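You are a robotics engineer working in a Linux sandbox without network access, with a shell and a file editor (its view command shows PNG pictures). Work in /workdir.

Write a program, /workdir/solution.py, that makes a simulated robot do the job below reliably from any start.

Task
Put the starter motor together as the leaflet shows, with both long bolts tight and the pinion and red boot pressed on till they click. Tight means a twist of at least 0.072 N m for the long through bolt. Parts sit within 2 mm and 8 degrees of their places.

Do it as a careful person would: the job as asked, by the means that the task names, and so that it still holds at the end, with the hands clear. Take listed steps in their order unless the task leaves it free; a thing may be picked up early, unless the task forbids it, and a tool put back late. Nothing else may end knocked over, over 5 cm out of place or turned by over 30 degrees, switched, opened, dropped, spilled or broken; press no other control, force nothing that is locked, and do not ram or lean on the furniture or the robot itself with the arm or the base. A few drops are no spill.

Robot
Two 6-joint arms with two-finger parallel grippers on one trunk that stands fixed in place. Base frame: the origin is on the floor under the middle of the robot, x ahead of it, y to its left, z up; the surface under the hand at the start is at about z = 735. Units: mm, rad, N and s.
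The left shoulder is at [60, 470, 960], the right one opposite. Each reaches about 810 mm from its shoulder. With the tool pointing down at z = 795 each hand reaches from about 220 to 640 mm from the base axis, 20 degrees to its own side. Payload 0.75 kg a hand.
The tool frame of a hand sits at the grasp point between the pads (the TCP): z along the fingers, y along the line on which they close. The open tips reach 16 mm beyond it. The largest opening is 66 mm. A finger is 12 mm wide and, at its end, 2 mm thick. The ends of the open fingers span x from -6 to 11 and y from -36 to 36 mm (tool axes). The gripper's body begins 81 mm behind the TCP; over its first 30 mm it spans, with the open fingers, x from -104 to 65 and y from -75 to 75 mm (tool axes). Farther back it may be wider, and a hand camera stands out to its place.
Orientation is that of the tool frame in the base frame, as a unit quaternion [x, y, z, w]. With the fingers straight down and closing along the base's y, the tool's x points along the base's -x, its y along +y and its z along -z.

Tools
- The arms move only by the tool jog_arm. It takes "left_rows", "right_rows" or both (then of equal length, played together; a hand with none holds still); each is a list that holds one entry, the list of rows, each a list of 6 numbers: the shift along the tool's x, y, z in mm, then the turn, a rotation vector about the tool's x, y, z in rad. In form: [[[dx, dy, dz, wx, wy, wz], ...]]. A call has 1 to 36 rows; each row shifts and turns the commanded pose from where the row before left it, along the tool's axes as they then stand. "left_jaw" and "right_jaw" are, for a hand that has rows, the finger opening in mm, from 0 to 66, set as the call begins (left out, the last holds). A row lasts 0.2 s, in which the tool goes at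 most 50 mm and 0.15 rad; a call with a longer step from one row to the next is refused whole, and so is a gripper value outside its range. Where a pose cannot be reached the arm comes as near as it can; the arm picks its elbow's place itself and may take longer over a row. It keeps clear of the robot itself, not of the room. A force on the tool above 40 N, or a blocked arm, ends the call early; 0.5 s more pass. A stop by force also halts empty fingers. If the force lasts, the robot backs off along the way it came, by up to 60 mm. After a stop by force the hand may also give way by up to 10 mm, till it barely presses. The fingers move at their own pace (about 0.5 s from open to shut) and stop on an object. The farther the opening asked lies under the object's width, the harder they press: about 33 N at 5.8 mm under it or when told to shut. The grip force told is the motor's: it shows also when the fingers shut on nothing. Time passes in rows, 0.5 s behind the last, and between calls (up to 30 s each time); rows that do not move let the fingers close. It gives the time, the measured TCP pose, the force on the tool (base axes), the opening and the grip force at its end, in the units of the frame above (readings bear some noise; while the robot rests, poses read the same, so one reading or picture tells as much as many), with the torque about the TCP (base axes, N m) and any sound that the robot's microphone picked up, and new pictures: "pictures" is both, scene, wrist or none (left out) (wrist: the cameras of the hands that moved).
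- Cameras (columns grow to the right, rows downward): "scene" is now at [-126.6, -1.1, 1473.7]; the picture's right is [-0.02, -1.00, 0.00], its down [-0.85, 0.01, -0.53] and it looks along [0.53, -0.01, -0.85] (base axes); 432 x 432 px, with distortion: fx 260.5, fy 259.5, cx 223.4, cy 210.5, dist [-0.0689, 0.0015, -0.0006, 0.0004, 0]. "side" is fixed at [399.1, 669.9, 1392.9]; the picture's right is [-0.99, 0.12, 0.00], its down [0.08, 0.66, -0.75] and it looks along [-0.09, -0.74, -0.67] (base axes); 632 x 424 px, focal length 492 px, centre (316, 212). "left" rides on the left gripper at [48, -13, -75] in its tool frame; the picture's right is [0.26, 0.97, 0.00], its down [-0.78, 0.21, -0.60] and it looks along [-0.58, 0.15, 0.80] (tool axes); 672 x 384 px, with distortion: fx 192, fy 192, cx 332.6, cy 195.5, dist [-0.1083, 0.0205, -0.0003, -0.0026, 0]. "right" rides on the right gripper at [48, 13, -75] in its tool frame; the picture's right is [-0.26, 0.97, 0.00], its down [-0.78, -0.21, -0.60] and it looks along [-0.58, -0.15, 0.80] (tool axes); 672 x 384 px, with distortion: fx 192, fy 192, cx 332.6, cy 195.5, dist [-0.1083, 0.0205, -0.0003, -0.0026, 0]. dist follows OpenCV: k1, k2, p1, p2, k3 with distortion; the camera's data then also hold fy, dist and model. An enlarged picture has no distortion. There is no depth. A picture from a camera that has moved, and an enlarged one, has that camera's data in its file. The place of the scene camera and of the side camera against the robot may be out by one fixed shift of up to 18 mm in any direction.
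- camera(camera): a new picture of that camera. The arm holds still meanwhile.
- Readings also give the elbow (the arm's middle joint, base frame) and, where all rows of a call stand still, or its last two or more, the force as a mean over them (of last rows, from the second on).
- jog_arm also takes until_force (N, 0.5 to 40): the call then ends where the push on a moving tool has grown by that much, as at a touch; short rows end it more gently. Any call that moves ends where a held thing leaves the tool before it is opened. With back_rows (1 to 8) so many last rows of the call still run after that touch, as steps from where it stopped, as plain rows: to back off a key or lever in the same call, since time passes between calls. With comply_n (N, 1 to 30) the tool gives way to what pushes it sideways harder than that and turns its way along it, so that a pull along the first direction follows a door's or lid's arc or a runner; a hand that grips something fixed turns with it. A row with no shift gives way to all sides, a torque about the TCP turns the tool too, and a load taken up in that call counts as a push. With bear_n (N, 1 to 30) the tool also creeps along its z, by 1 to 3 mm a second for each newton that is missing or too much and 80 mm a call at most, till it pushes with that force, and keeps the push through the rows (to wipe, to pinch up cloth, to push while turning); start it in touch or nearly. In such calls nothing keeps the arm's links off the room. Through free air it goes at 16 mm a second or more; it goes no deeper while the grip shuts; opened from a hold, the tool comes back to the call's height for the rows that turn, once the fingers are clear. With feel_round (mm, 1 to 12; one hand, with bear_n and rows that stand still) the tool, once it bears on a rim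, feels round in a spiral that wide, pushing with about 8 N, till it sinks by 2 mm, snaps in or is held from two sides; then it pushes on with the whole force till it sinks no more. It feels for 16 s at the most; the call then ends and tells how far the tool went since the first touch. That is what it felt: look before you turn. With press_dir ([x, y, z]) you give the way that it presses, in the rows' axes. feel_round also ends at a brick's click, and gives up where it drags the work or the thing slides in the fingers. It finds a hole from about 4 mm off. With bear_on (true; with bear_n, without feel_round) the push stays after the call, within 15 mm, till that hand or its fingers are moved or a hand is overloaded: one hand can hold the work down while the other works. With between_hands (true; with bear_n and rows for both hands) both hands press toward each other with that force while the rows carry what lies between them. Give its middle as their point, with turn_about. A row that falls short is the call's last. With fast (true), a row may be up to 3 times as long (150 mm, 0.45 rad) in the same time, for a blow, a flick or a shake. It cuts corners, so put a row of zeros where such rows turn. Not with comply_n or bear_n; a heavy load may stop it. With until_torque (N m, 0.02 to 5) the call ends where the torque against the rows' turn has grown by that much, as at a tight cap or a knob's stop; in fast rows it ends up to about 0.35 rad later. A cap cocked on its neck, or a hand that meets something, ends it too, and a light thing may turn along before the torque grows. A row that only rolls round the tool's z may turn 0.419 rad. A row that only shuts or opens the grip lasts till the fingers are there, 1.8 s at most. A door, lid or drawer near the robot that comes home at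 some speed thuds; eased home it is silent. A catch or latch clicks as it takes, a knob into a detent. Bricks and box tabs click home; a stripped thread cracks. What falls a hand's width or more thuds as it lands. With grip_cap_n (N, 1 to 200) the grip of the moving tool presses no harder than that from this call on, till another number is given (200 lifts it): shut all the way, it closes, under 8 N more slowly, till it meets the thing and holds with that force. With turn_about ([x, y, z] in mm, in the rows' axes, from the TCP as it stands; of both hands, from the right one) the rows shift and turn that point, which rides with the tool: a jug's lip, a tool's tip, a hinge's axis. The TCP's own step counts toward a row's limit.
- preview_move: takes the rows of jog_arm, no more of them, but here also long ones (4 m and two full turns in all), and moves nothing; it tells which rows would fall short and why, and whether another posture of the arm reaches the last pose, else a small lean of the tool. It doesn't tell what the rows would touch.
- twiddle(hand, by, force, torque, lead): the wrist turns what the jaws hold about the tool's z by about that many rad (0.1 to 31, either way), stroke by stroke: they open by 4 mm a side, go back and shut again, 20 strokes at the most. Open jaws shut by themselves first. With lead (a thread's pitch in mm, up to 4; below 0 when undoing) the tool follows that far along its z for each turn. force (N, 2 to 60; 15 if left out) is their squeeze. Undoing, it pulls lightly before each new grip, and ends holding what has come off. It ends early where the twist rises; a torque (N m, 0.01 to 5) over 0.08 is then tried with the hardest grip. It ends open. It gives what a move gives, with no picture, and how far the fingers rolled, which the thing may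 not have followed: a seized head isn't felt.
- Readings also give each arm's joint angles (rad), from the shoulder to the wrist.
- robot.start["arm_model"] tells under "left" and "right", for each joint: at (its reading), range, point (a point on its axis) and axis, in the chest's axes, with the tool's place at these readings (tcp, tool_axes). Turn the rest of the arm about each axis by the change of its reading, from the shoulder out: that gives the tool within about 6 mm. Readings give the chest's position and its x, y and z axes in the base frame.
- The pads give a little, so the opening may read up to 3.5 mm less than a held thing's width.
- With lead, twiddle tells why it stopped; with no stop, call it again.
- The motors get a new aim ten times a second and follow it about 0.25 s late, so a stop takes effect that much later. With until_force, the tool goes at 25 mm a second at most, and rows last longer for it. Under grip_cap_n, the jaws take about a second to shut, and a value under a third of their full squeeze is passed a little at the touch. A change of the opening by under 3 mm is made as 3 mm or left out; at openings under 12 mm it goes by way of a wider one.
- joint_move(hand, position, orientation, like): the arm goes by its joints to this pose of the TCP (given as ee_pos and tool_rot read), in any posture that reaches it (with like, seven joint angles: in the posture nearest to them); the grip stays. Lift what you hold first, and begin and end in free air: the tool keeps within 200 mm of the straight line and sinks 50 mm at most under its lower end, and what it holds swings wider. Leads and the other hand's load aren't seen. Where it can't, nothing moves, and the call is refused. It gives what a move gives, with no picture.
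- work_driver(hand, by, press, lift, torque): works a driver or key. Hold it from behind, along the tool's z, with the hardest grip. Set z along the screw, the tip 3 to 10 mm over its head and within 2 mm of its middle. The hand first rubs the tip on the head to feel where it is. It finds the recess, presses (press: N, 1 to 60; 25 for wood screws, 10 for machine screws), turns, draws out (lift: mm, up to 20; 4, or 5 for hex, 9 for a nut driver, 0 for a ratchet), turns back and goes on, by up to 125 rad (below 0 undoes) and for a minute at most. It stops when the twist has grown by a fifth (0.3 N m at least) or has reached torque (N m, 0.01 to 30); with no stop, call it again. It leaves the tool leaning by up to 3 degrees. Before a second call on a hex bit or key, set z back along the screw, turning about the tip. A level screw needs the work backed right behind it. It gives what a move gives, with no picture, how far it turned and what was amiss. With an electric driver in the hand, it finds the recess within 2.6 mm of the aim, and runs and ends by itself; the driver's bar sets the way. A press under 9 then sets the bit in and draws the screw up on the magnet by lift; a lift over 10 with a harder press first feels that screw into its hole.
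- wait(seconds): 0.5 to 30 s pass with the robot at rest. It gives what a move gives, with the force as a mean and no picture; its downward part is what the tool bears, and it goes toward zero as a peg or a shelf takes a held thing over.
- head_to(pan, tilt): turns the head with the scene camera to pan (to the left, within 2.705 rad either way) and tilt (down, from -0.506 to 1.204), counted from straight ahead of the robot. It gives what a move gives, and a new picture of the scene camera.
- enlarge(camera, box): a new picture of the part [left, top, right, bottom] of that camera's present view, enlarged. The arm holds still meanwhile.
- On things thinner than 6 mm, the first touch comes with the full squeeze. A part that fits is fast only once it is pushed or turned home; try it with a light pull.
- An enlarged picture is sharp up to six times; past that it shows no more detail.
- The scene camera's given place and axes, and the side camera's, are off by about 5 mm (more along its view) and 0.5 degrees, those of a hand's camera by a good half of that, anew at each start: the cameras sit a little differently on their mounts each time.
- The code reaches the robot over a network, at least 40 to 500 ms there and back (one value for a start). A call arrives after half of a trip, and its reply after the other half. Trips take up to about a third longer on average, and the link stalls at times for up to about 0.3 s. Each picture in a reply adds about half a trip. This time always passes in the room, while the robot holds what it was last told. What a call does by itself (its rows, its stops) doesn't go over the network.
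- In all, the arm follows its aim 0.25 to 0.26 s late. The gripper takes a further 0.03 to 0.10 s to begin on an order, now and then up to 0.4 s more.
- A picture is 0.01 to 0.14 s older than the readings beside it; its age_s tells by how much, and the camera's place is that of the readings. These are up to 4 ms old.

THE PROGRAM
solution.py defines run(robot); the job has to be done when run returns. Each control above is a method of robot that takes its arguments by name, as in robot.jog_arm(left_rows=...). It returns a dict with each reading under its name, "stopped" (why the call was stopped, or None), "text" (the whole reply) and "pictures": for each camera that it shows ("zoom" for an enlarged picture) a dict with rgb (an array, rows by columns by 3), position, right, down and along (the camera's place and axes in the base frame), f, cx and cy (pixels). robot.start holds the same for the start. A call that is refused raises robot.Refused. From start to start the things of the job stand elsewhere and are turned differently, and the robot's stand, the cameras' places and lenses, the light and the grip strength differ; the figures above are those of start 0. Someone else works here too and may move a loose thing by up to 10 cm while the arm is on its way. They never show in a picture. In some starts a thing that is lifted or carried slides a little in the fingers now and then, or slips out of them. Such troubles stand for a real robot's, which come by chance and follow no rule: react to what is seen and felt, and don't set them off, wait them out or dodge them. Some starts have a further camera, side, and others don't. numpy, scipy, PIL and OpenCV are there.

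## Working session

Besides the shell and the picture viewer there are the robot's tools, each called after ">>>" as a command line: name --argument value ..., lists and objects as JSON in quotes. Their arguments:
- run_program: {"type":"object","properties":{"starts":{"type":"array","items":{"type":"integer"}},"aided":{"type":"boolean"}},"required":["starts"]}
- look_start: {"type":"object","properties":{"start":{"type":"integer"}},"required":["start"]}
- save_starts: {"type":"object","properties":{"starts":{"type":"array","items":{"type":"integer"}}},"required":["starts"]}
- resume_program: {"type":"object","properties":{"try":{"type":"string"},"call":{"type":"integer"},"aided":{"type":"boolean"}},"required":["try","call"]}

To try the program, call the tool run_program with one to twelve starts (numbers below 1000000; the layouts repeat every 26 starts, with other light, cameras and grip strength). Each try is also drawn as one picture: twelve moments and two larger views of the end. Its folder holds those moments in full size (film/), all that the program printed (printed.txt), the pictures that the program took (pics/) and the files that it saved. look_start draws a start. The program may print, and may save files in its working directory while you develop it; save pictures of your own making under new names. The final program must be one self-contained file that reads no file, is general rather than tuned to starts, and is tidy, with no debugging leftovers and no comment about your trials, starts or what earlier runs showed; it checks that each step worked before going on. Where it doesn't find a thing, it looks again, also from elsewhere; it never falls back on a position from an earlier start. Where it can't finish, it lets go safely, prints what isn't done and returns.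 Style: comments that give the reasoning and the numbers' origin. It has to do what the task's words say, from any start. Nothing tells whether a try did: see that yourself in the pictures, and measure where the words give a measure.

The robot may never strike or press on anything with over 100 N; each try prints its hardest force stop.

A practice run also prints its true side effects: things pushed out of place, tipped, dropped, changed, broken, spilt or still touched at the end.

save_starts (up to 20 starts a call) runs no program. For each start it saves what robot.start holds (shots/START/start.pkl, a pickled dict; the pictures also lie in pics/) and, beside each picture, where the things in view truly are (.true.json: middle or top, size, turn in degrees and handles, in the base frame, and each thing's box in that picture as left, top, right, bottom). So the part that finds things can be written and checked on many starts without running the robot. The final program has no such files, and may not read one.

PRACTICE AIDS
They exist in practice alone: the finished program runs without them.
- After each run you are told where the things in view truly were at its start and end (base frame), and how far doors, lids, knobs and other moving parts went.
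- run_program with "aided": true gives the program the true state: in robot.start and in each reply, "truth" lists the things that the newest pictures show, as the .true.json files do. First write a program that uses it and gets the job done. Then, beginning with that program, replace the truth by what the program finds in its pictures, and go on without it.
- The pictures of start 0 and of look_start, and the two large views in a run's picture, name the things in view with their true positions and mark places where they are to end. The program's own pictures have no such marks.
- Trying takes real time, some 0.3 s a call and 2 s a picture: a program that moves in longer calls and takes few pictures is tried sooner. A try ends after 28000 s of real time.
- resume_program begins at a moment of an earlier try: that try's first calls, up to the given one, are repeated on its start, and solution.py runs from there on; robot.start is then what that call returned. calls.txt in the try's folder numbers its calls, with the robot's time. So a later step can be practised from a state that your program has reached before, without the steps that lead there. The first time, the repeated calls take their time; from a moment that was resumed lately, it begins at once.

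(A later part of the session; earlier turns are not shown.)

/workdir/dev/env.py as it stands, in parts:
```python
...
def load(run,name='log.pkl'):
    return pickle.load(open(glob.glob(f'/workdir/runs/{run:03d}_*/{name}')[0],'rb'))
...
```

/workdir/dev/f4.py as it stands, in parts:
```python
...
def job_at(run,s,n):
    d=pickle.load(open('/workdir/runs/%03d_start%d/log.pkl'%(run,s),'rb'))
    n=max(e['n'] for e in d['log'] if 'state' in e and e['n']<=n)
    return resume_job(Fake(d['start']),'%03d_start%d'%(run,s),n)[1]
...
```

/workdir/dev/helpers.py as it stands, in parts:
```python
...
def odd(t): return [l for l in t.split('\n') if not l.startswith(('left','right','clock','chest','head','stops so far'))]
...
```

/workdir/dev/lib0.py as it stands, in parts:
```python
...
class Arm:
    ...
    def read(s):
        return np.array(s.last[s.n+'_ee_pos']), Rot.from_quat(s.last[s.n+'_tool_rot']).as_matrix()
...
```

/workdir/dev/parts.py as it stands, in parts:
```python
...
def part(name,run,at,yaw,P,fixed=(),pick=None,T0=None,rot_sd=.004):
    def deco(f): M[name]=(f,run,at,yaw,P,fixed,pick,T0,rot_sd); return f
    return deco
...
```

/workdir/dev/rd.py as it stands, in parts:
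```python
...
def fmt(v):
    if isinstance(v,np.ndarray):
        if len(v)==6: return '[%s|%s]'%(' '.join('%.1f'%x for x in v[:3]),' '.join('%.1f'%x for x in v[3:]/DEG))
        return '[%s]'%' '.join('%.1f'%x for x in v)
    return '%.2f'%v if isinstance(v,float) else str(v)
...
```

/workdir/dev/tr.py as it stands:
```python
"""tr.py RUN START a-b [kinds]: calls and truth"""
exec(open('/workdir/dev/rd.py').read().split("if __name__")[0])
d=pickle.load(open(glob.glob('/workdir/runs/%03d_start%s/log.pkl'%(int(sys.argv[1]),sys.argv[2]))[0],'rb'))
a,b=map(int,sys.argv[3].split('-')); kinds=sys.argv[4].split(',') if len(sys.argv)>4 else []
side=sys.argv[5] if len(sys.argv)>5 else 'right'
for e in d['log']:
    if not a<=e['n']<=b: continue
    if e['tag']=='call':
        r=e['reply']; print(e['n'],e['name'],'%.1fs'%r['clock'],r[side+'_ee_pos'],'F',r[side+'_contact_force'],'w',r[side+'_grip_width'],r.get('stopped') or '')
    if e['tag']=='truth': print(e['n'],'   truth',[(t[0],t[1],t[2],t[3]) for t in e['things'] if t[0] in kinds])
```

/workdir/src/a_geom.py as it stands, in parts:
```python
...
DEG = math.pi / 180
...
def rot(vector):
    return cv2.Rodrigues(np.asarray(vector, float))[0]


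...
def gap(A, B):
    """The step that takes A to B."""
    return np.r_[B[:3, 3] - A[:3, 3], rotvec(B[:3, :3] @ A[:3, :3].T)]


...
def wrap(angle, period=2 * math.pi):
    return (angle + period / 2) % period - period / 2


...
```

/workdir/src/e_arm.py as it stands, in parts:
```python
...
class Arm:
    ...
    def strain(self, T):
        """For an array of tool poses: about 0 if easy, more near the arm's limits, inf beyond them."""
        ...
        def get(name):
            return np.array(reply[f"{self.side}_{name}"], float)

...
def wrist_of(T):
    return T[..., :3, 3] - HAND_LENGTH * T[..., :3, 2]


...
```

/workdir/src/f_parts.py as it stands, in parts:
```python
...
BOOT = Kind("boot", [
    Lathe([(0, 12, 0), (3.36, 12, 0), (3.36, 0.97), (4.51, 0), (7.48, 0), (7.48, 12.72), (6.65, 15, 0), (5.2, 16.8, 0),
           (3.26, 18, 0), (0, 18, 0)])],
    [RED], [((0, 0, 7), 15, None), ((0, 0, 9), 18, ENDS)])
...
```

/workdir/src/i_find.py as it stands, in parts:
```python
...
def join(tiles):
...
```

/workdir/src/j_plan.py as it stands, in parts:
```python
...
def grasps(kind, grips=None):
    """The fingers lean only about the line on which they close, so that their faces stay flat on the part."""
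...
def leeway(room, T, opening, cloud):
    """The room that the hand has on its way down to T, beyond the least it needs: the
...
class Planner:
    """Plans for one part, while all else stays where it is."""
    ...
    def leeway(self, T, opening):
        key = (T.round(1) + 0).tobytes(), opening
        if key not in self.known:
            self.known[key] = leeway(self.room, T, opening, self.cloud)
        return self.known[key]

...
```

```bash
cd /workdir; ls -la --time-style=full-iso runs/061_start*/{log.pkl,solution.py,film.png} | awk '{print $6,$7,$9}'; rm -f /tmp/a.png; python3 dev/rd.py 61 29 1048-1090 locate,pregrasp | cut -c1-200; python3 dev/tr.py 61 29 1050-1072 pinion right | cut -c1-200
```

```text
1970-01-01 00:00:00.000000000 runs/061_start29/film.png
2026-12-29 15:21:09.007437527 runs/061_start29/log.pkl
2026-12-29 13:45:54.054400073 runs/061_start29/solution.py
1970-01-01 00:00:00.000000000 runs/061_start34/film.png
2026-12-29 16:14:39.503554868 runs/061_start34/log.pkl
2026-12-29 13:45:54.545145664 runs/061_start34/solution.py
1970-01-01 00:00:00.000000000 runs/061_start35/film.png
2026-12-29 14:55:25.327381107 runs/061_start35/log.pkl
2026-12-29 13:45:52.790121429 runs/061_start35/solution.py
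1970-01-01 00:00:00.000000000 runs/061_start65/film.png
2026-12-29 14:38:21.547343689 runs/061_start65/log.pkl
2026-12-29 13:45:54.246280012 runs/061_start65/solution.py
1048 2068s begin  task=14
1052 2080s locate pinio 0.55
1052 2080s plan pinio cost=0.42 arm=right lean=6
1054 2084s pregrasp pinio 0.57
1064 2105s grasp pinio [6.7 7.9 1.1]
1066 2107s shut pinio width=0.00
1066 2107s trouble  why=the fingers shut to 0.0 mm on the pinion
1070 2114s locate pinio 0.58
1070 2114s plan pinio cost=0.14 arm=right lean=6
1072 2118s pregrasp pinio 0.54
1082 2138s grasp pinio [6.8 7.0 0.9]
1084 2141s shut pinio width=0.00
1084 2141s trouble  why=the fingers shut to 0.0 mm on the pinion
1088 2147s locate pinio 0.54
1088 2147s plan pinio cost=0.30 arm=right lean=6
1090 2152s pregrasp pinio 0.56
1050 jog_arm 2078.8s [462.3, -143.7, 819.0] F [1.4, 0.4, 1.3] w 66.0 
1051 jog_arm 2080.2s [461.9, -143.9, 818.5] F [0.9, -1.9, -0.9] w 66.0 
1052    truth [('pinion', [453.0, -147.0, 751.0], -36.0, 0)]
1053 jog_arm 2083.9s [462.8, -141.3, 781.4] F [1.8, 1.8, -0.2] w 30.9 
1054    truth [('pinion', [453.0, -147.0, 751.0], -36.0, 0)]
1055 jog_arm 2086.5s [466.5, -138.6, 783.8] F [1.3, 0.9, 0.7] w 30.9 
1056 jog_arm 2088.6s [465.3, -141.1, 764.6] F [2.8, 2.6, -1.4] w 30.9 
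1057 jog_arm 2090.6s [464.5, -142.1, 764.6] F [-2.7, -2.1, -1.0] w 30.9 
1058 jog_arm 2092.8s [464.2, -142.4, 764.8] F [1.3, 0.3, 0.3] w 30.9 
1059 jog_arm 2094.7s [463.4, -142.9, 764.6] F [1.1, 0.5, 0.5] w 30.9 
1060 jog_arm 2096.7s [463.1, -142.4, 764.9] F [1.4, 0.8, -0.5] w 30.9 
1061 jog_arm 2098.6s [465.0, -140.8, 767.2] F [1.8, 0.9, -0.8] w 30.9 
1062 jog_arm 2100.8s [464.3, -141.7, 766.7] F [-1.7, -1.5, -1.1] w 30.9 
1063 jog_arm 2102.9s [464.2, -141.8, 766.9] F [-1.8, -1.7, -0.4] w 30.9 
1064 jog_arm 2105.0s [463.9, -142.0, 766.2] F [-1.2, -1.8, -0.7] w 30.9 
1065 jog_arm 2106.1s [463.8, -141.8, 766.3] F [-0.5, -1.9, 0.0] w 0.0 
1066 jog_arm 2107.4s [463.8, -141.7, 766.4] F [-1.1, -0.9, -0.3] w 0.0 
1067 jog_arm 2108.9s [463.5, -141.6, 766.4] F [-0.2, 0.8, -0.3] w 8.2 
1068 jog_arm 2111.1s [470.6, -132.1, 783.6] F [1.3, -0.8, 0.4] w 8.2 
1069 jog_arm 2113.6s [462.1, -143.2, 818.0] F [1.7, 2.2, -0.4] w 65.6 
1070    truth [('pinion', [445.0, -152.0, 751.0], -63.0, 0)]
1071 jog_arm 2117.5s [455.5, -145.3, 784.1] F [0.4, -0.5, 0.3] w 31.6 
1072    truth [('pinion', [445.0, -152.0, 751.0], -63.0, 0)]
```

View /tmp/a.png

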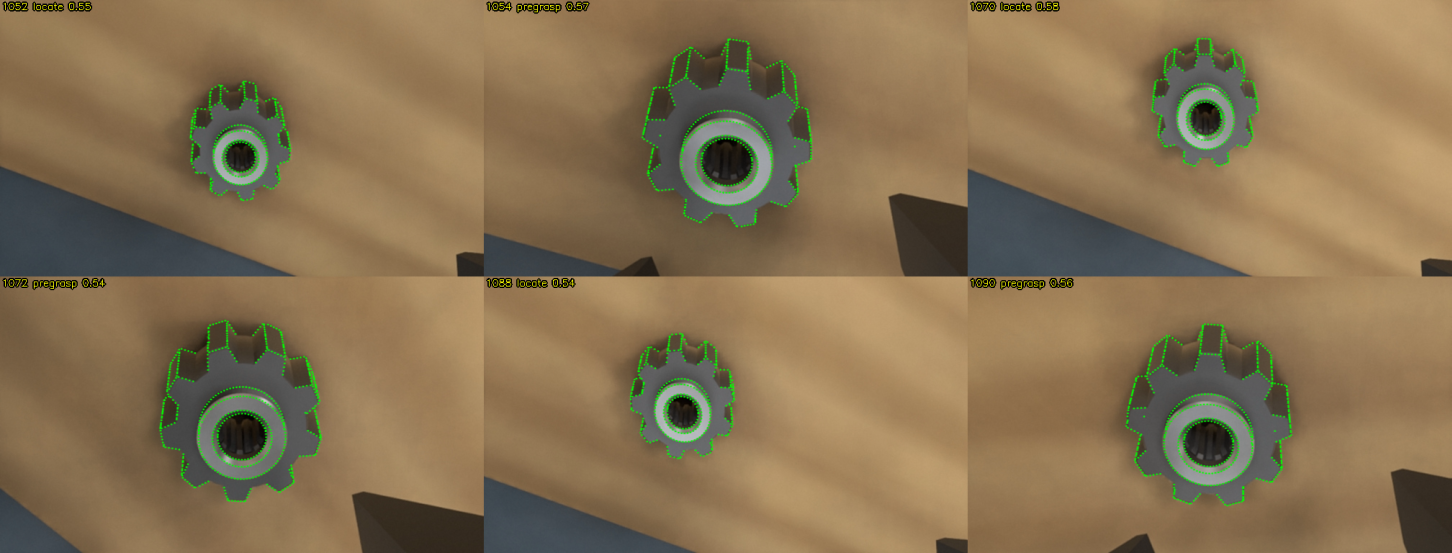

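```bash
cd /workdir; cat > dev/aim.py <<'E'
"""aim.py RUN START: aim minus reading over time"""
exec(open('/workdir/dev/rd.py').read().split("if __name__")[0])
d=pickle.load(open(glob.glob('/workdir/runs/%03d_start%s/log.pkl'%(int(sys.argv[1]),sys.argv[2]))[0],'rb'))
a,b=map(int,sys.argv[3].split('-')); k=int(sys.argv[4]); whats=sys.argv[5].split(',')
for e in d['log']:
    if not a<=e['n']<=b: continue
    if e['tag']=='call' and (e['text'] or e['name']=='joint_move'): print(e['n'],e['name'],[l[:150] for l in odd(e['text'])])
    if 'state' in e and e['what'] in whats:
        s=e['state']['arms'][k]; print(e['n'],e['what'],fmt(gap(s['read'],s['aim'])),s['aim_known'],'drift',(s['drift']*1000).round(0),'roll %.2f'%s['q'][5], fmt(e['miss']) if 'miss' in e else '')
E
python3 dev/aim.py 61 29 440-1070 1 nip,grasp | cut -c1-170; ls -la --time-style=full-iso runs/061_start34/pics | awk '{print $7,$9}' | grep png | sed -n '1~25p'
```

```text
455 grasp [4.1 1.3 10.1|0.4 -1.4 -0.0] True drift [-0.  1. -1. -1.  2. -0.] roll -0.07 [0.4 -0.1 0.0]
501 nip [2.2 4.2 14.7|1.4 -0.9 0.1] True drift [-0.  2. -2. -1.  2. -0.] roll -2.80 [0.2 0.7 -0.4]
510 nip [2.8 4.2 14.8|1.6 -1.0 0.1] True drift [-0.  2. -2. -1.  2. -0.] roll -2.79 [-0.1 0.2 -0.2]
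521 nip [1.7 4.3 14.7|1.5 -0.7 -0.0] True drift [-0.  2. -2. -1.  2. -0.] roll -2.79 [0.9 1.4 -0.0]
531 nip [2.8 3.9 15.1|1.6 -0.9 -0.1] True drift [-0.  2. -2. -1.  2. -0.] roll -2.79 [0.2 0.6 -0.1]
540 nip [2.2 4.4 14.9|1.5 -0.9 -0.1] True drift [-0.  2. -2. -1.  2. -0.] roll -2.80 [0.2 0.5 -0.1]
548 nip [2.3 4.4 15.1|1.4 -0.7 -0.4] True drift [-0.  2. -3. -1.  3. -0.] roll -2.80 [0.4 0.9 0.0]
558 nip [2.1 4.3 14.6|1.5 -0.9 0.0] True drift [-0.  2. -4. -1.  3. -0.] roll -2.80 [0.6 0.7 -0.2]
579 nip [2.6 4.0 13.3|1.4 -1.1 0.3] True drift [ 0.  2. -2. -1.  3. -0.] roll -2.80 [0.0 0.6 0.6]
587 nip [3.1 4.4 13.1|1.5 -1.0 -0.0] True drift [ 0.  2. -3. -1.  3. -0.] roll -2.79 [-0.4 0.8 0.4]
595 nip [2.7 4.4 12.9|1.3 -1.0 0.0] True drift [ 0.  2. -3. -1.  3. -0.] roll -2.79 [-0.0 0.9 0.1]
603 nip [3.1 3.9 13.0|1.3 -1.0 0.1] True drift [ 0.  2. -3. -1.  3. -0.] roll -2.79 [-0.2 0.2 0.2]
615 nip [2.6 3.9 12.7|1.4 -0.7 0.2] True drift [ 0.  2. -3. -1.  3. -0.] roll -2.79 [0.1 0.2 0.1]
628 nip [1.9 3.4 12.5|1.3 -0.8 0.2] True drift [ 0.  2. -3. -1.  3. -0.] roll -2.79 [0.8 0.1 0.3]
637 nip [2.6 4.3 12.6|1.4 -1.0 -0.1] True drift [ 0.  2. -3. -1.  3. -0.] roll -2.79 [-0.1 0.3 0.1]
648 nip [2.2 3.7 11.8|1.4 -0.8 0.3] True drift [ 0.  2. -2. -1.  3. -0.] roll -2.78 [0.1 0.1 -0.2]
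658 nip [3.3 4.7 12.5|1.4 -0.9 0.1] True drift [ 0.  2. -2. -1.  3. -0.] roll -1.74 [0.1 0.4 0.0]
669 nip [2.1 3.1 12.4|1.3 -0.9 0.0] True drift [ 0.  2. -2. -1.  3. -0.] roll -0.70 [-0.3 -0.5 0.0]
679 nip [3.2 4.0 12.1|1.5 -1.1 -0.2] True drift [ 0.  2. -2. -1.  3. -0.] roll -0.00 [0.4 -0.1 -0.5]
688 nip [3.3 3.4 12.6|1.3 -0.8 -0.4] True drift [ 0.  2. -2. -1.  3.  1.] roll 0.68 [0.3 0.2 0.1]
700 nip [3.6 2.7 12.3|1.4 -1.0 -0.5] True drift [ 0.  2. -2. -1.  3.  1.] roll 1.36 [0.4 0.0 0.2]
713 nip [2.8 4.2 11.8|1.4 -1.0 -0.8] True drift [ 0.  2. -2. -1.  2.  1.] roll -2.80 [-0.2 0.5 -0.1]
739 nip [2.4 3.5 14.2|1.4 -0.8 -1.0] True drift [-0.  2. -3. -1.  2.  3.] roll -2.81 [1.1 0.8 -0.9]
757 nip [4.0 3.5 14.3|1.5 -1.0 -1.0] True drift [-0.  2. -3. -1.  2.  3.] roll -1.80 [-0.1 0.4 -0.8]
772 nip [3.5 2.5 14.9|1.3 -0.9 -1.3] True drift [-0.  2. -3. -1.  2.  4.] roll -1.14 [-1.1 -0.5 -0.6]
784 nip [4.5 3.3 16.7|1.6 -1.0 -1.5] True drift [-0.  2. -3. -1.  2.  4.] roll -0.17 [0.3 0.6 0.5]
794 nip [4.3 3.3 16.2|1.5 -1.2 -1.3] True drift [-0.  2. -2. -1.  2.  5.] roll -0.19 [0.1 0.4 -0.4]
807 nip [4.1 2.9 16.2|1.5 -1.0 -1.5] True drift [-0.  2. -2. -1.  2.  6.] roll 0.79 [-0.4 0.3 -0.3]
823 nip [4.1 3.1 16.1|1.4 -1.0 -1.5] True drift [-0.  2. -2. -1.  2.  7.] roll 1.43 [0.4 -0.2 -0.2]
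841 nip [2.8 3.1 15.2|1.4 -1.0 -1.9] True drift [-0.  3. -2. -1.  1.  8.] roll -2.82 [0.6 0.4 -0.2]
858 nip [4.7 3.7 15.3|1.8 -1.1 -2.0] True drift [-0.  3. -2. -1.  1.  9.] roll -2.18 [-0.3 -0.2 -0.5]
878 nip [4.5 3.1 15.7|1.7 -1.1 -2.4] True drift [-0.  3. -2. -1.  1. 10.] roll -1.57 [-0.5 0.3 -0.2]
898 nip [4.0 3.1 16.2|1.6 -1.0 -2.4] True drift [-0.  3. -2. -1.  0. 10.] roll -0.95 [-0.3 -0.2 -0.1]
918 nip [3.9 2.6 16.1|1.5 -1.2 -2.6] True drift [-0.  2. -1. -1. -1. 10.] roll -0.36 [-0.2 -0.0 -0.3]
926 nip [3.5 3.2 16.3|1.7 -1.2 -2.8] True drift [-0.  2. -1. -1. -1. 10.] roll 0.27 [0.9 0.7 -0.7]
946 nip [4.4 2.7 16.1|1.7 -1.2 -3.1] True drift [-0.  2. -2. -1. -0. 10.] roll 0.84 [0.0 0.1 -0.2]
966 nip [4.2 3.1 16.3|1.7 -1.4 -3.2] True drift [-0.  2. -2. -1. -0. 10.] roll 1.41 [0.3 -0.4 -0.0]
988 nip [4.0 3.1 16.2|1.5 -1.1 -3.5] True drift [-0.  3. -2. -1.  1. 10.] roll -2.84 [0.6 0.1 0.0]
1008 nip [3.3 3.9 15.8|1.7 -1.0 -3.8] True drift [-0.  3. -2. -1.  1. 10.] roll -2.29 [0.9 0.3 -0.5]
1040 nip [1.2 4.4 12.9|1.2 -1.0 -4.4] True drift [ 0.  2. -1. -1.  1. 10.] roll -2.86 [0.6 -0.2 0.1]
1064 grasp [-2.3 -4.5 13.0|0.8 -1.2 -4.1] True drift [ 1. -1.  0. -2. -1. 10.] roll -0.02 [6.7 7.9 1.1]
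00:00:00.000000000 000_left.png
00:00:00.000000000 047_zoom.png
00:00:00.000000000 1041_zoom.png
00:00:00.000000000 1189_zoom.png
00:00:00.000000000 1284_zoom.png
00:00:00.000000000 1457_zoom.png
00:00:00.000000000 1617_zoom.png
00:00:00.000000000 1718_zoom.png
00:00:00.000000000 250_zoom.png
00:00:00.000000000 351_zoom.png
00:00:00.000000000 435_zoom.png
00:00:00.000000000 535_zoom.png
00:00:00.000000000 680_zoom.png
00:00:00.000000000 783_zoom.png
00:00:00.000000000 894_zoom.png
```

```bash
cd /workdir; rm -f /tmp/a.png; python3 dev/rd.py 61 34 1580-1655 locate | cut -c1-200 | grep -v -e ' motor ' -e refit; python3 dev/tr.py 61 34 0-1660 boot right | grep truth | awk '{$1="";print}' | uniq -c | cut -c1-100 | grep boot | uniq -f2; cat dev/f4.py
```

```text
1585 2865s inspect pinio [-0.3 0.3 0.7|-0.0 0.1 0.1] free=[-0.3 0.3 0.7|0.0 0.1 0.1] free_share=0.60 0.60
1585 2865s plan pinio cost=4.54 arm=left lean=13.00
1600 2902s touch pinio [5.2 1.3 2.5|-0.2 -0.7 4.1] F=[1.1 0.1 6.0]
1601 2904s press pinio push=14 F=[2.9 -4.7 15.8] z=865.88
1602 2906s press pinio push=21 F=[0.4 -1.1 19.9] z=865.67
1603 2907s press pinio push=27 F=[0.2 -1.8 27.9] z=865.51
1604 2909s press pinio push=32 F=[2.6 -3.5 35.5] z=865.49
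1605 jog_arm {} ['stopped in row 3 (left hand): the force on the tool passed its limit at 41 N (the readings are from after the ']
1605 2910s press pinio push=36 F=[1.3 -2.6 7.8] z=865.61
1607 jog_arm {} ['stopped in row 5 (left hand): the force on the tool passed its limit at 42 N (the readings are from after the ']
1607 2913s press pinio push=46 F=[2.3 -2.7 5.0] z=865.44
1609 jog_arm {} ['stopped in row 5 (left hand): the force on the tool passed its limit at 42 N (the readings are from after the ']
1609 2915s press pinio push=52 F=[2.9 -2.8 4.5] z=865.70
1611 jog_arm {} ['stopped in row 5 (left hand): the force on the tool passed its limit at 45 N (the readings are from after the ']
1611 2918s press pinio push=58 F=[0.5 -1.6 5.0] z=865.02
1614 2922s trouble  why=the pinion does not click
1616 2925s plan pinio cost=4.56 arm=left lean=13.00
1627 2943s touch pinio [0.7 0.1 0.8|-0.3 -0.4 -0.2] F=[-0.3 0.9 3.4]
1628 2945s press pinio push=14 F=[0.4 0.6 12.2] z=863.73
1629 2946s press pinio push=21 F=[2.3 -3.4 22.2] z=863.14
1630 jog_arm {} ['heard: snap']
1630 2948s press pinio push=27 F=[-0.1 0.9 26.2] z=862.77
1634 2952s inspect pinio [-0.1 0.4 -0.0|0.3 0.3 -6.5] free=[-0.1 0.5 0.1|0.6 0.5 -6.5] free_share=0.36 0.35
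1634 2952s begin  task=15
1636 2960s locate boot 0.23
1647 2974s locate boot 0.58
1647 2974s trouble  why=there is no way to take hold of the boot
1651 2982s locate boot 0.57
1651 2982s trouble  why=there is no way to take hold of the boot
1655 2989s locate boot 0.58
1655 2989s trouble  why=there is no way to take hold of the boot
     78  truth [('boot', [577.0, 9.0, 742.0], -6.0, 90)]
    280  truth [('boot', [652.0, 76.0, 743.0], -4.0, 90)]
exec(open('/workdir/dev/rd.py').read().split("if __name__")[0])
import time
class Fake:
    Refused=RuntimeError
    def __init__(s,start): s.start=start
def job_at(run,s,n):
    d=pickle.load(open('/workdir/runs/%03d_start%d/log.pkl'%(run,s),'rb'))
    n=max(e['n'] for e in d['log'] if 'state' in e and e['n']<=n)
    return resume_job(Fake(d['start']),'%03d_start%d'%(run,s),n)[1]
def show(p): return p and '%s lean %d cost %.1f tilt %.0f'%(p.arm.side,p.grasp.lean,p.cost,math.degrees(math.acos(-(p.target@p.grasp.T)[2,2])))
if __name__=='__main__':
    j=job_at(59,9,147); part=[p for p in j.room.parts if p.kind is BRUSH][0]
    part.T=nudge(j.course(STEPS[2],0),np.r_[.3,-2.8,4.8,-46.4*DEG,0,0]); print(part.T[:3,3],j.bracket.T[:3,3])
    P=Planner(j.room,j.arms,part); w=j.wish(BRUSH); print('brush',show(P.move(part.T,*w)),show(P.detour(part.centre,*w)))
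    j=job_at(59,10,441); part=[p for p in j.room.parts if p.kind is BOLT and p.in_motor is None][0]
    w=j.wish(BOLT); p=Planner(j.room,j.arms,part).move(part.T,*w); print('bolt in block',show(p),(p.target@p.grasp.T)[:3,0])
    part.T=nudge(j.course(STEPS[10],0),np.r_[-1.9,-3.8,.8,-4.5*DEG,3.2*DEG,0])
    P=Planner(j.room,j.arms,part); print('bolt askew',show(P.move(part.T,*w)))
    for yaw in (0,90,180,270):
        part.T=pose((420,-170,749.5))@spin(yaw*DEG)@pose(axes=rot(Y*91.5*DEG))@pose(-BOLT.middle); t=time.time()
        P=Planner(j.room,j.arms,part); print('lying',yaw,show(P.move(part.T,*w)),show(P.detour(part.centre,*w)),'%.0fs'%(time.time()-t))
    import collections; M=collections.defaultdict(list)
    for f in glob.glob('/workdir/runs/05[69]*/log.pkl')+glob.glob('/workdir/runs/047*/log.pkl'):
        for e in pickle.load(open(f,'rb'))['log']:
            if e.get('what')=='inspect' and e['share']>.35 and e['off'][2]<1.8: M[e['kind']].append(np.hypot(*e['off'][:2]))
    for k,v in M.items(): print(k,np.sort(v)[-4:])
```

View /workdir/runs/061_start34/film.png

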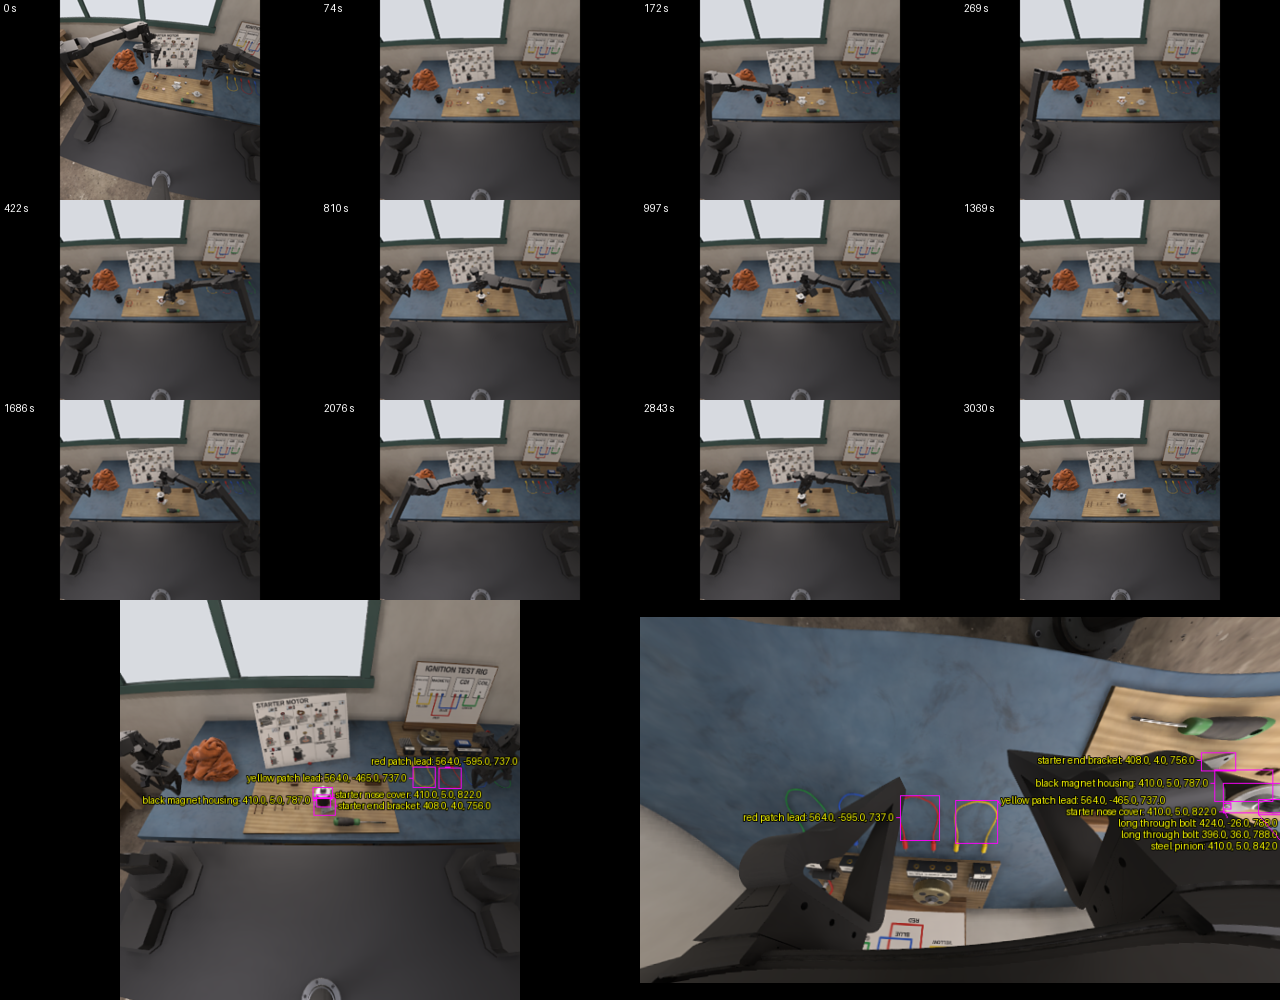

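```bash
cd /workdir; cat > /tmp/q.py <<'E'
exec(open('/workdir/dev/f4.py').read().split("if __name__=='__main__':\n    j=")[0])
j=job_at(61,34,1647); part=[p for p in j.room.parts if p.kind is BOOT][0]
print(part.T, part.centre); print([w.corners.round() for w in j.room.walls[1:]], [a.shoulder for a in j.arms])
P=Planner(j.room,j.arms,part)
for g in grasps(BOOT):
    T=part.T@g.T; tilt=math.degrees(math.acos(-T[2,2]))
    if tilt<66:
        s=[float(a.strain(T)) for a in j.arms]; d=[np.linalg.norm(wrist_of(T)-a.shoulder) for a in j.arms]
        if min(d)<615: print(g.lean,g.width,'tilt %.0f'%tilt,np.round(s,1),np.round(d),'lee %.1f'%P.leeway(T,g.opening), T[:3,0].round(1),T[:3,1].round(1))
E
python3 /tmp/q.py; python3 dev/bt.py 61 34 | cut -c1-140
```

```text
[[ -0.    -1.     0.06 660.82]
 [  0.     0.06   1.    74.25]
 [ -1.     0.     0.   743.77]
 [  0.     0.     0.     1.  ]] [661.33  83.24 743.8 ]
[array([[ 710.,  -86.,  735.],
       [ 625.,  335.,  735.],
       [ 901.,  -47.,  735.],
       [ 815.,  374.,  735.],
       [ 824.,  -63., 1005.],
       [ 738.,  359., 1005.]])] [array([ 66.33, 485.4 , 959.03]), array([  62.51, -459.89,  959.28])]
30 15 tilt 64 [inf inf] [603. 924.] lee -30.6 [ 0.5  0.5 -0.7] [ 0.9 -0.1  0.5]
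30 15 tilt 64 [inf inf] [606. 930.] lee -52.2 [-0.5 -0.5  0.7] [-0.9  0.1 -0.5]
36 15 tilt 65 [inf inf] [575. 895.] lee -26.5 [ 0.6  0.6 -0.6] [ 0.7 -0.   0.7]
36 15 tilt 59 [inf inf] [595. 907.] lee -22.6 [ 0.4  0.6 -0.7] [ 0.9 -0.1  0.5]
36 15 tilt 65 [inf inf] [578. 901.] lee -39.8 [-0.6 -0.6  0.6] [-0.7  0.  -0.7]
36 15 tilt 59 [inf inf] [598. 912.] lee -39.4 [-0.4 -0.6  0.7] [-0.9  0.1 -0.5]
42 15 tilt 62 [inf inf] [566. 875.] lee -17.4 [ 0.6  0.6 -0.5] [ 0.7 -0.   0.7]
42 15 tilt 54 [inf inf] [590. 888.] lee -23.1 [ 0.4  0.6 -0.6] [ 0.9 -0.1  0.5]
42 15 tilt 62 [inf inf] [569. 881.] lee -29.1 [-0.6 -0.6  0.5] [-0.7  0.  -0.7]
42 15 tilt 54 [inf inf] [592. 894.] lee -27.2 [-0.4 -0.6  0.6] [-0.9  0.1 -0.5]
45 15 tilt 60 [inf inf] [563. 864.] lee -14.5 [ 0.5  0.7 -0.5] [ 0.7 -0.   0.7]
45 15 tilt 52 [inf inf] [588. 879.] lee -18.7 [ 0.4  0.7 -0.6] [ 0.9 -0.1  0.5]
45 15 tilt 60 [inf inf] [565. 871.] lee -25.9 [-0.5 -0.7  0.5] [-0.7  0.  -0.7]
45 15 tilt 52 [inf inf] [589. 885.] lee -19.7 [-0.4 -0.7  0.6] [-0.9  0.1 -0.5]
48 15 tilt 58 [10. inf] [561. 854.] lee -11.6 [ 0.5  0.7 -0.5] [ 0.7 -0.   0.7]
48 15 tilt 50 [inf inf] [587. 869.] lee -14.3 [ 0.4  0.7 -0.6] [ 0.9 -0.1  0.5]
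48 15 tilt 58 [6.6 inf] [562. 860.] lee -31.3 [-0.5 -0.7  0.5] [-0.7  0.  -0.7]
48 15 tilt 50 [inf inf] [588. 875.] lee -24.9 [-0.4 -0.7  0.6] [-0.9  0.1 -0.5]
51 15 tilt 56 [10.5  inf] [559. 843.] lee -8.9 [ 0.5  0.8 -0.4] [ 0.7 -0.   0.7]
51 15 tilt 48 [inf inf] [587. 860.] lee -9.8 [ 0.4  0.8 -0.5] [ 0.9 -0.1  0.5]
51 15 tilt 56 [7.3 inf] [560. 850.] lee -28.8 [-0.5 -0.8  0.4] [-0.7  0.  -0.7]
51 15 tilt 48 [inf inf] [587. 866.] lee -31.5 [-0.4 -0.8  0.5] [-0.9  0.1 -0.5]
54 15 tilt 66 [inf inf] [541. 823.] lee -31.4 [ 0.6  0.8 -0.3] [ 0.5 -0.   0.9]
54 15 tilt 55 [inf inf] [558. 833.] lee -8.1 [ 0.5  0.8 -0.4] [ 0.7 -0.   0.7]
54 15 tilt 45 [inf inf] [587. 850.] lee -5.3 [ 0.3  0.8 -0.5] [ 0.9 -0.1  0.5]
54 15 tilt 66 [inf inf] [542. 830.] lee -34.0 [-0.6 -0.8  0.3] [-0.5  0.  -0.9]
54 15 tilt 55 [inf inf] [559. 839.] lee -21.7 [-0.5 -0.8  0.4] [-0.7  0.  -0.7]
54 15 tilt 45 [inf inf] [587. 856.] lee -29.4 [-0.3 -0.8  0.5] [-0.9  0.1 -0.5]
57 15 tilt 65 [inf inf] [540. 812.] lee -29.6 [ 0.5  0.8 -0.3] [ 0.5 -0.   0.9]
57 15 tilt 53 [inf inf] [558. 822.] lee -8.1 [ 0.4  0.8 -0.4] [ 0.7 -0.   0.7]
57 15 tilt 43 [inf inf] [587. 840.] lee -2.7 [ 0.3  0.8 -0.5] [ 0.9 -0.1  0.5]
57 15 tilt 65 [inf inf] [540. 819.] lee -32.1 [-0.5 -0.8  0.3] [-0.5  0.  -0.9]
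57 15 tilt 53 [inf inf] [558. 828.] lee -14.6 [-0.4 -0.8  0.4] [-0.7  0.  -0.7]
57 15 tilt 43 [inf inf] [587. 846.] lee -23.1 [-0.3 -0.8  0.5] [-0.9  0.1 -0.5]
66 15 tilt 63 [inf inf] [542. 778.] lee -24.9 [ 0.4  0.9 -0.2] [ 0.5 -0.   0.9]
66 15 tilt 50 [inf inf] [561. 789.] lee -8.1 [ 0.3  0.9 -0.3] [ 0.7 -0.   0.7]
66 15 tilt 38 [inf inf] [593. 810.] lee -2.2 [ 0.3  0.9 -0.3] [ 0.9 -0.1  0.5]
66 15 tilt 63 [inf inf] [541. 785.] lee -26.7 [-0.4 -0.9  0.2] [-0.5  0.  -0.9]
66 15 tilt 50 [inf inf] [560. 796.] lee -9.6 [-0.3 -0.9  0.3] [-0.7  0.  -0.7]
66 15 tilt 38 [inf inf] [592. 816.] lee -4.2 [-0.3 -0.9  0.3] [-0.9  0.1 -0.5]
78 15 tilt 61 [inf inf] [556. 735.] lee -20.1 [ 0.2  1.  -0.1] [ 0.5 -0.   0.9]
78 15 tilt 46 [6.8 inf] [576. 747.] lee -4.0 [ 0.2  1.  -0.1] [ 0.7 -0.   0.7]
78 15 tilt 32 [inf inf] [609. 770.] lee -1.5 [ 0.2  1.  -0.2] [ 0.9 -0.1  0.5]
78 15 tilt 61 [inf inf] [553. 741.] lee -21.0 [-0.2 -1.   0.1] [-0.5  0.  -0.9]
78 15 tilt 46 [9.2 inf] [573. 754.] lee -8.1 [-0.2 -1.   0.1] [-0.7  0.  -0.7]
78 15 tilt 32 [inf inf] [606. 776.] lee -1.5 [-0.2 -1.   0.2] [-0.9  0.1 -0.5]
90 15 tilt 60 [inf inf] [581. 695.] lee -17.3 [0.1 1.  0. ] [ 0.5 -0.   0.9]
90 15 tilt 45 [inf inf] [600. 709.] lee -3.3 [0.1 1.  0. ] [ 0.7 -0.   0.7]
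90 15 tilt 60 [inf inf] [576. 701.] lee -17.2 [-0.1 -1.  -0. ] [-0.5  0.  -0.9]
90 15 tilt 45 [inf inf] [596. 714.] lee -3.3 [-0.1 -1.  -0. ] [-0.7  0.  -0.7]
102 15 tilt 61 [inf inf] [614. 662.] lee -21.3 [-0.1  1.   0.1] [ 0.5 -0.   0.9]
102 15 tilt 61 [inf inf] [609. 666.] lee -20.3 [ 0.1 -1.  -0.1] [-0.5  0.  -0.9]
90 18 tilt 60 [inf inf] [577. 699.] lee -45.3 [ 0.5 -0.   0.9] [-0.1 -1.  -0. ]
90 18 tilt 45 [inf inf] [596. 712.] lee -7.9 [ 0.7 -0.   0.7] [-0.1 -1.  -0. ]
90 18 tilt 60 [inf inf] [578. 700.] lee -12.5 [-0.5  0.  -0.9] [0.1 1.  0. ]
90 18 tilt 45 [inf inf] [599. 714.] lee 2.9 [-0.7  0.  -0.7] [0.1 1.  0. ]
542 - spin  5.25 F11 w 7.8 >7.8 th291 z792.0 cov z822.0 m(410,7,-91)
554 - spin  5.27 F8 w 7.8 >7.8 th230 z791.0 cov z822.0 m(409,8,-94)
568 - spin  5.26 F7 w 7.8 >7.8 th169 z790.0 cov z822.0 m(408,8,-96)
578 - spin  5.28 F10 w 7.8 >7.8 th110 z790.0 cov z822.0 m(407,9,-98)
592 - spin  5.27 F10 w 7.8 >7.8 th 51 z789.0 cov z822.0 m(407,11,-100)
604 - spin  5.28 F9 w 7.8 >7.8 th352 z788.0 cov z822.0 m(405,11,-102)
615 - spin  5.29 F12 w 7.8 >7.8 th294 z788.0 cov z822.0 m(405,13,-103)
635 + spin  5.25 F12 w 7.8 >7.8 th259 z792.0 cov z822.0 m(404,14,-105)
645 + spin  5.26 F11 w 7.8 >7.6 th198 z791.0 cov z822.0 m(404,15,-106)
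653 + spin  5.27 F10 w 7.8 >7.8 th112 z791.0 cov z822.0 m(389,23,-132)
664 + spin  5.27 F13 w 7.8 >7.8 th 52 z790.0 cov z822.0 m(399,18,-142)
693 the left arm cannot reach 0.0 0.0
711 + spin  5.28 F10 w 7.8 >7.8 th352 z789.0 cov z822.0 m(418,9,-168)
722 + spin  5.28 F11 w 7.8 >7.8 th293 z789.0 cov z822.0 m(421,-7,-179)
728 the left arm cannot reach
751 + spin  5.30 F12 w 7.8 >7.8 th195 z788.0 cov z822.0 m(422,12,143)
756 the motor is not where it was
778 + nudge  1.04 F19 w 7.6 >7.6 th251 z788.0 cov z822.0 m(420,12,143)
      seen 22 twist 0.081
797 + wring  0.71 F27 w 7.3 >7.3 th289 z788.0 cov z822.0 m(424,10,142)
      seen -14 twist 0.063
814 + wring  0.70 F19 w 7.6 >7.6 th328 z788.0 cov z822.0 m(424,9,143)
      seen 30 twist 0.081
822 + nudge  1.03 F20 w 7.6 >7.6 th  2 z788.0 cov z822.0 m(425,10,143)
      seen 43 twist 0.081
832 + nudge  1.03 F22 w 7.6 >7.6 th 20 z788.0 cov z822.0 m(425,10,143)
      seen 58 twist 0.082
851 + nudge  1.03 F24 w 7.3 >7.6 th 22 z788.0 cov z822.0 m(425,10,142)
      seen 56 twist 0.081
866 + nudge  1.02 F20 w 7.6 >7.6 th 27 z788.0 cov z822.0 m(424,11,143)
      seen 2 twist 0.082
877 + wring  0.70 F20 w 7.6 >7.6 th 33 z788.0 cov z822.0 m(425,11,144)
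      seen -7 twist 0.071
893 + wring  0.70 F27 w 7.8 >7.8 th 67 z787.0 cov z822.0 m(425,12,144)
      seen 36 twist 0.081
904 + nudge  1.02 F19 w 7.6 >7.6 th 67 z788.0 cov z822.0 m(425,12,146)
      seen 9 twist 0.081
914 + wring  0.70 F30 w 7.6 >7.6 th 68 z788.0 cov z822.0 m(425,11,145)
      seen 42 twist 0.081
930 + nudge  1.03 F18 w 7.6 >7.6 th 68 z788.0 cov z822.0 m(425,12,147)
      seen -10 twist 0.081
951 + wring  0.69 F23 w 7.6 >7.6 th 88 z788.0 cov z822.0 m(424,13,147)
      seen 18 twist 0.105
967 + wring  0.69 F25 w 7.3 >7.3 th 88 z788.0 cov z822.0 m(424,15,151)
      seen 73 twist 0.081
971 the right arm cannot reach
999 + nudge  1.03 F17 w 7.6 >7.6 th 95 z788.0 cov z822.0 m(423,16,153)
      seen 6 twist 0.081
1019 + wring  0.69 F28 w 7.6 >7.3 th108 z787.0 cov z822.0 m(423,17,155)
      seen 15 twist 0.101
1039 the right arm cannot reach 0.0
1069 + wring  0.70 F24 w 7.6 >7.6 th136 z788.0 cov z822.0 m(426,19,160)
      seen 38 twist 0.082
1088 + nudge  1.04 F18 w 7.3 >7.3 th136 z788.0 cov z822.0 m(425,19,160)
      seen -6 twist 0.082
1108 + wring  0.70 F28 w 7.3 >7.3 th155 z788.0 cov z822.0 m(425,20,161)
      seen 14 twist 0.100
1122 + wring  0.70 F29 w 7.3 >7.6 th170 z788.0 cov z822.0 m(423,22,161)
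      seen 19 twist 0.125
1143 - nudge  1.03 F21 w 7.8 >7.8 th323 z788.0 cov z822.0 m(420,17,151)
      seen 50 twist 0.082
1154 - nudge  1.03 F20 w 7.6 >7.8 th358 z788.0 cov z822.0 m(419,17,150)
      seen 29 twist 0.082
1164 - wring  0.70 F26 w 7.8 >7.8 th 26 z788.0 cov z822.0 m(418,17,148)
      seen 29 twist 0.081
1178 - nudge  1.02 F24 w 7.8 >7.8 th 26 z788.0 cov z822.0 m(419,17,148)
      seen 0 twist 0.081
1188 - wring  0.70 F30 w 7.8 >7.6 th 41 z788.0 cov z822.0 m(419,16,148)
      seen 48 twist 0.082
1203 - nudge  1.02 F20 w 7.8 >7.8 th 38 z788.0 cov z822.0 m(420,15,148)
      seen 56 twist 0.081
1215 - nudge  1.03 F17 w 7.6 >7.8 th 40 z788.0 cov z822.0 m(414,9,134)
      seen 21 twist 0.081
1229 - wring  0.71 F28 w 7.8 >7.8 th 48 z788.0 cov z822.0 m(413,9,133)
      seen -13 twist 0.064
1246 - wring  0.71 F28 w 7.8 >7.8 th 51 z788.0 cov z822.0 m(411,8,130)
      seen 44 twist 0.081
1265 - nudge  1.03 F23 w 7.6 >7.8 th 44 z788.0 cov z822.0 m(411,8,130)
      seen 34 twist 0.081
1285 - wring  0.70 F29 w 7.8 >7.8 th 46 z788.0 cov z822.0 m(412,8,129)
      seen 8 twist 0.092
1305 - wring  0.70 F26 w 7.6 >7.8 th 45 z788.0 cov z822.0 m(413,7,129)
      seen -1 twist 0.089
1325 - wring  0.69 F22 w 7.6 >7.8 th 43 z788.0 cov z822.0 m(413,6,129)
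      seen -1 twist 0.088
1347 - wring  0.70 F28 w 7.6 >7.8 th 43 z788.0 cov z822.0 m(414,6,128)
      seen 40 twist 0.081
1366 - nudge  1.03 F23 w 7.8 >7.8 th 39 z788.0 cov z822.0 m(411,5,123)
      seen 47 twist 0.080
1385 - nudge  1.03 F20 w 7.8 >7.8 th 39 z788.0 cov z822.0 m(412,5,124)
      seen -2 twist 0.081
1405 - wring  0.69 F26 w 7.8 >7.8 th 37 z788.0 cov z822.0 m(412,5,121)
      seen 5 twist 0.087
1425 - wring  0.69 F27 w 7.3 >7.6 th 29 z788.0 cov z822.0 m(412,5,120)
      seen -2 twist 0.086
1445 - wring  0.70 F26 w 7.8 >7.8 th 36 z788.0 cov z822.0 m(413,5,119)
      seen -5 twist 0.079
1465 - wring  0.69 F30 w 7.6 >7.8 th 38 z788.0 cov z822.0 m(414,4,119)
      seen 1 twist 0.079
1487 - wring  0.70 F25 w 7.6 >7.8 th 43 z788.0 cov z822.0 m(413,3,119)
      seen 4 twist 0.084
1507 - wring  0.69 F23 w 7.8 >7.8 th 43 z788.0 cov z822.0 m(410,3,116)
      seen 9 twist 0.096
1540 + wring  0.69 F29 w 7.6 >7.3 th157 z788.0 cov z822.0 m(409,5,116)
      seen 5 twist 0.131
1614 the pinion does not click
1647 there is no way to take hold of the boot
1651 there is no way to take hold of the boot
1655 there is no way to take hold of the boot
1659 there is no way to take hold of the boot
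1663 there is no way to take hold of the boot
1667 there is no way to take hold of the boot
1671 there is no way to take hold of the boot
```

```bash
cd /workdir; cat > dev/th.py <<'E'
"""th.py RUN START [a-b]: each bolt's true turn against the bracket, whenever it changes"""
exec(open('/workdir/dev/rd.py').read().split("if __name__")[0])
d=pickle.load(open(glob.glob('/workdir/runs/%03d_start%s/log.pkl'%(int(sys.argv[1]),sys.argv[2]))[0],'rb'))
a,b=(map(int,sys.argv[3].split('-')) if len(sys.argv)>3 else (0,1e9))
last={}; out={1:[],-1:[]}; marks={1:'',-1:''}
for e in d['log']:
    if not a<=e['n']<=b: continue
    if e['tag']=='note' and e['what']=='stroke': marks[int(np.sign(e['y']))]+={.3:'s',.05:'n',.01:'w'}.get(e['twist'],'?')
    if e['tag']!='truth': continue
    T=e['things']; br=[t for t in T if t[0]=='bracket']; c=[t for t in T if t[0]=='cover']
    if not br or not c: continue
    w=rot(Z*(br[0][2]+90)*DEG)@Y
    for t in T:
        if t[0]=='bolt' and np.linalg.norm((np.array(t[1])-c[0][1])[:2])<40 and t[1][2]<795:
            s=int(np.sign((np.array(t[1])-c[0][1])@w)); th=(br[0][2]-t[2])%360
            if s not in last or abs(wrap(th-last[s],360))>=2 or marks[s]:
                out[s].append('%s%d:%.0f'%(marks[s],e['n'],th)); last[s]=th; marks[s]=''
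for s in out: print('+-'[s<0],' '.join(out[s]))
E
for s in 29 34 35 65; do echo == $s; python3 dev/th.py 61 $s; done; echo == 43; python3 dev/th.py 60 43
```

```text
== 29
+ 448:15 s507:317 s516:256 s527:197 s537:139 s546:82 s554:24 s564:328 609:326 n744:7 w763:15 n777:18 n799:21 w813:24 w831:27 w847:29 w864:31 w884:34 w904:35 w924:37 w932:38 w952:40 w974:41 w994:44 w1014:44
- 487:9 507:13 516:2 527:346 554:344 564:348 s585:280 s593:216 s601:157 s609:94 s621:34 s634:336 s643:281 n653:339 n663:3 w675:16 w685:22 w694:28 w708:32 w719:39 952:37 w1046:38
== 34
+ 483:321 s639:260 s649:198 s657:113 s668:52 s715:353 s726:293 s755:195 n781:251 w800:289 w817:327 n825:2 n835:20 n856:22 n869:27 w880:32 w896:67 n907:66 w917:68 n935:67 w954:88 w970:88 n1002:94 w1022:108 1039:106 w1072:135 n1091:136 w1111:155 w1125:170 1146:162 1157:155 w1543:156
- 521:9 s546:290 s558:231 s572:170 s582:111 s596:52 s608:353 s619:294 1022:292 1039:289 1091:286 1125:282 n1146:323 n1157:357 w1167:25 n1181:25 w1191:39 n1208:37 n1218:39 w1232:46 w1249:50 1250:47 n1268:43 w1288:45 w1308:43 w1330:42 w1350:42 n1369:38 n1388:37 w1408:36 w1428:28 w1448:35 w1470:37 w1490:42 w1510:42 1543:30
== 35
+ 500:42 s580:345 s587:286 s600:227 s610:170 s624:108 s635:50 s643:354 n861:45 w871:68 n884:73 w903:77 w923:81
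- 555:355 580:353 600:351 624:349 635:347 643:339 s667:274 s682:214 s693:154 s701:95 s713:35 s726:337 s735:279 n744:338 n755:8 w767:19 w779:44 n792:45 w805:48 n813:49 w827:69 w836:70 w955:69
== 65
+ 439:9 474:34 494:19 502:13 510:7 522:357 531:353 540:351 s581:291 s590:227 s603:166 s611:106 s620:38 s634:338 s648:282 n657:341 n669:26 n676:48 w689:61 n703:61 w718:65 w734:70 w827:70
- 474:3 s494:298 s502:232 s510:166 s522:100 s531:34 s540:324 s555:262 n761:317 n772:357 n782:16 w794:22 w805:31
== 43
+ 532:22 s594:323 s603:264 s616:206 s626:148 s638:90 s651:33 s662:338 782:336 n837:21 n846:25 w855:42 w866:48
- 572:8 s686:308 s694:250 s703:190 s719:131 s731:72 s745:11 s759:311 n769:9 n782:54 n790:59 w803:63 w811:76 w890:77
```

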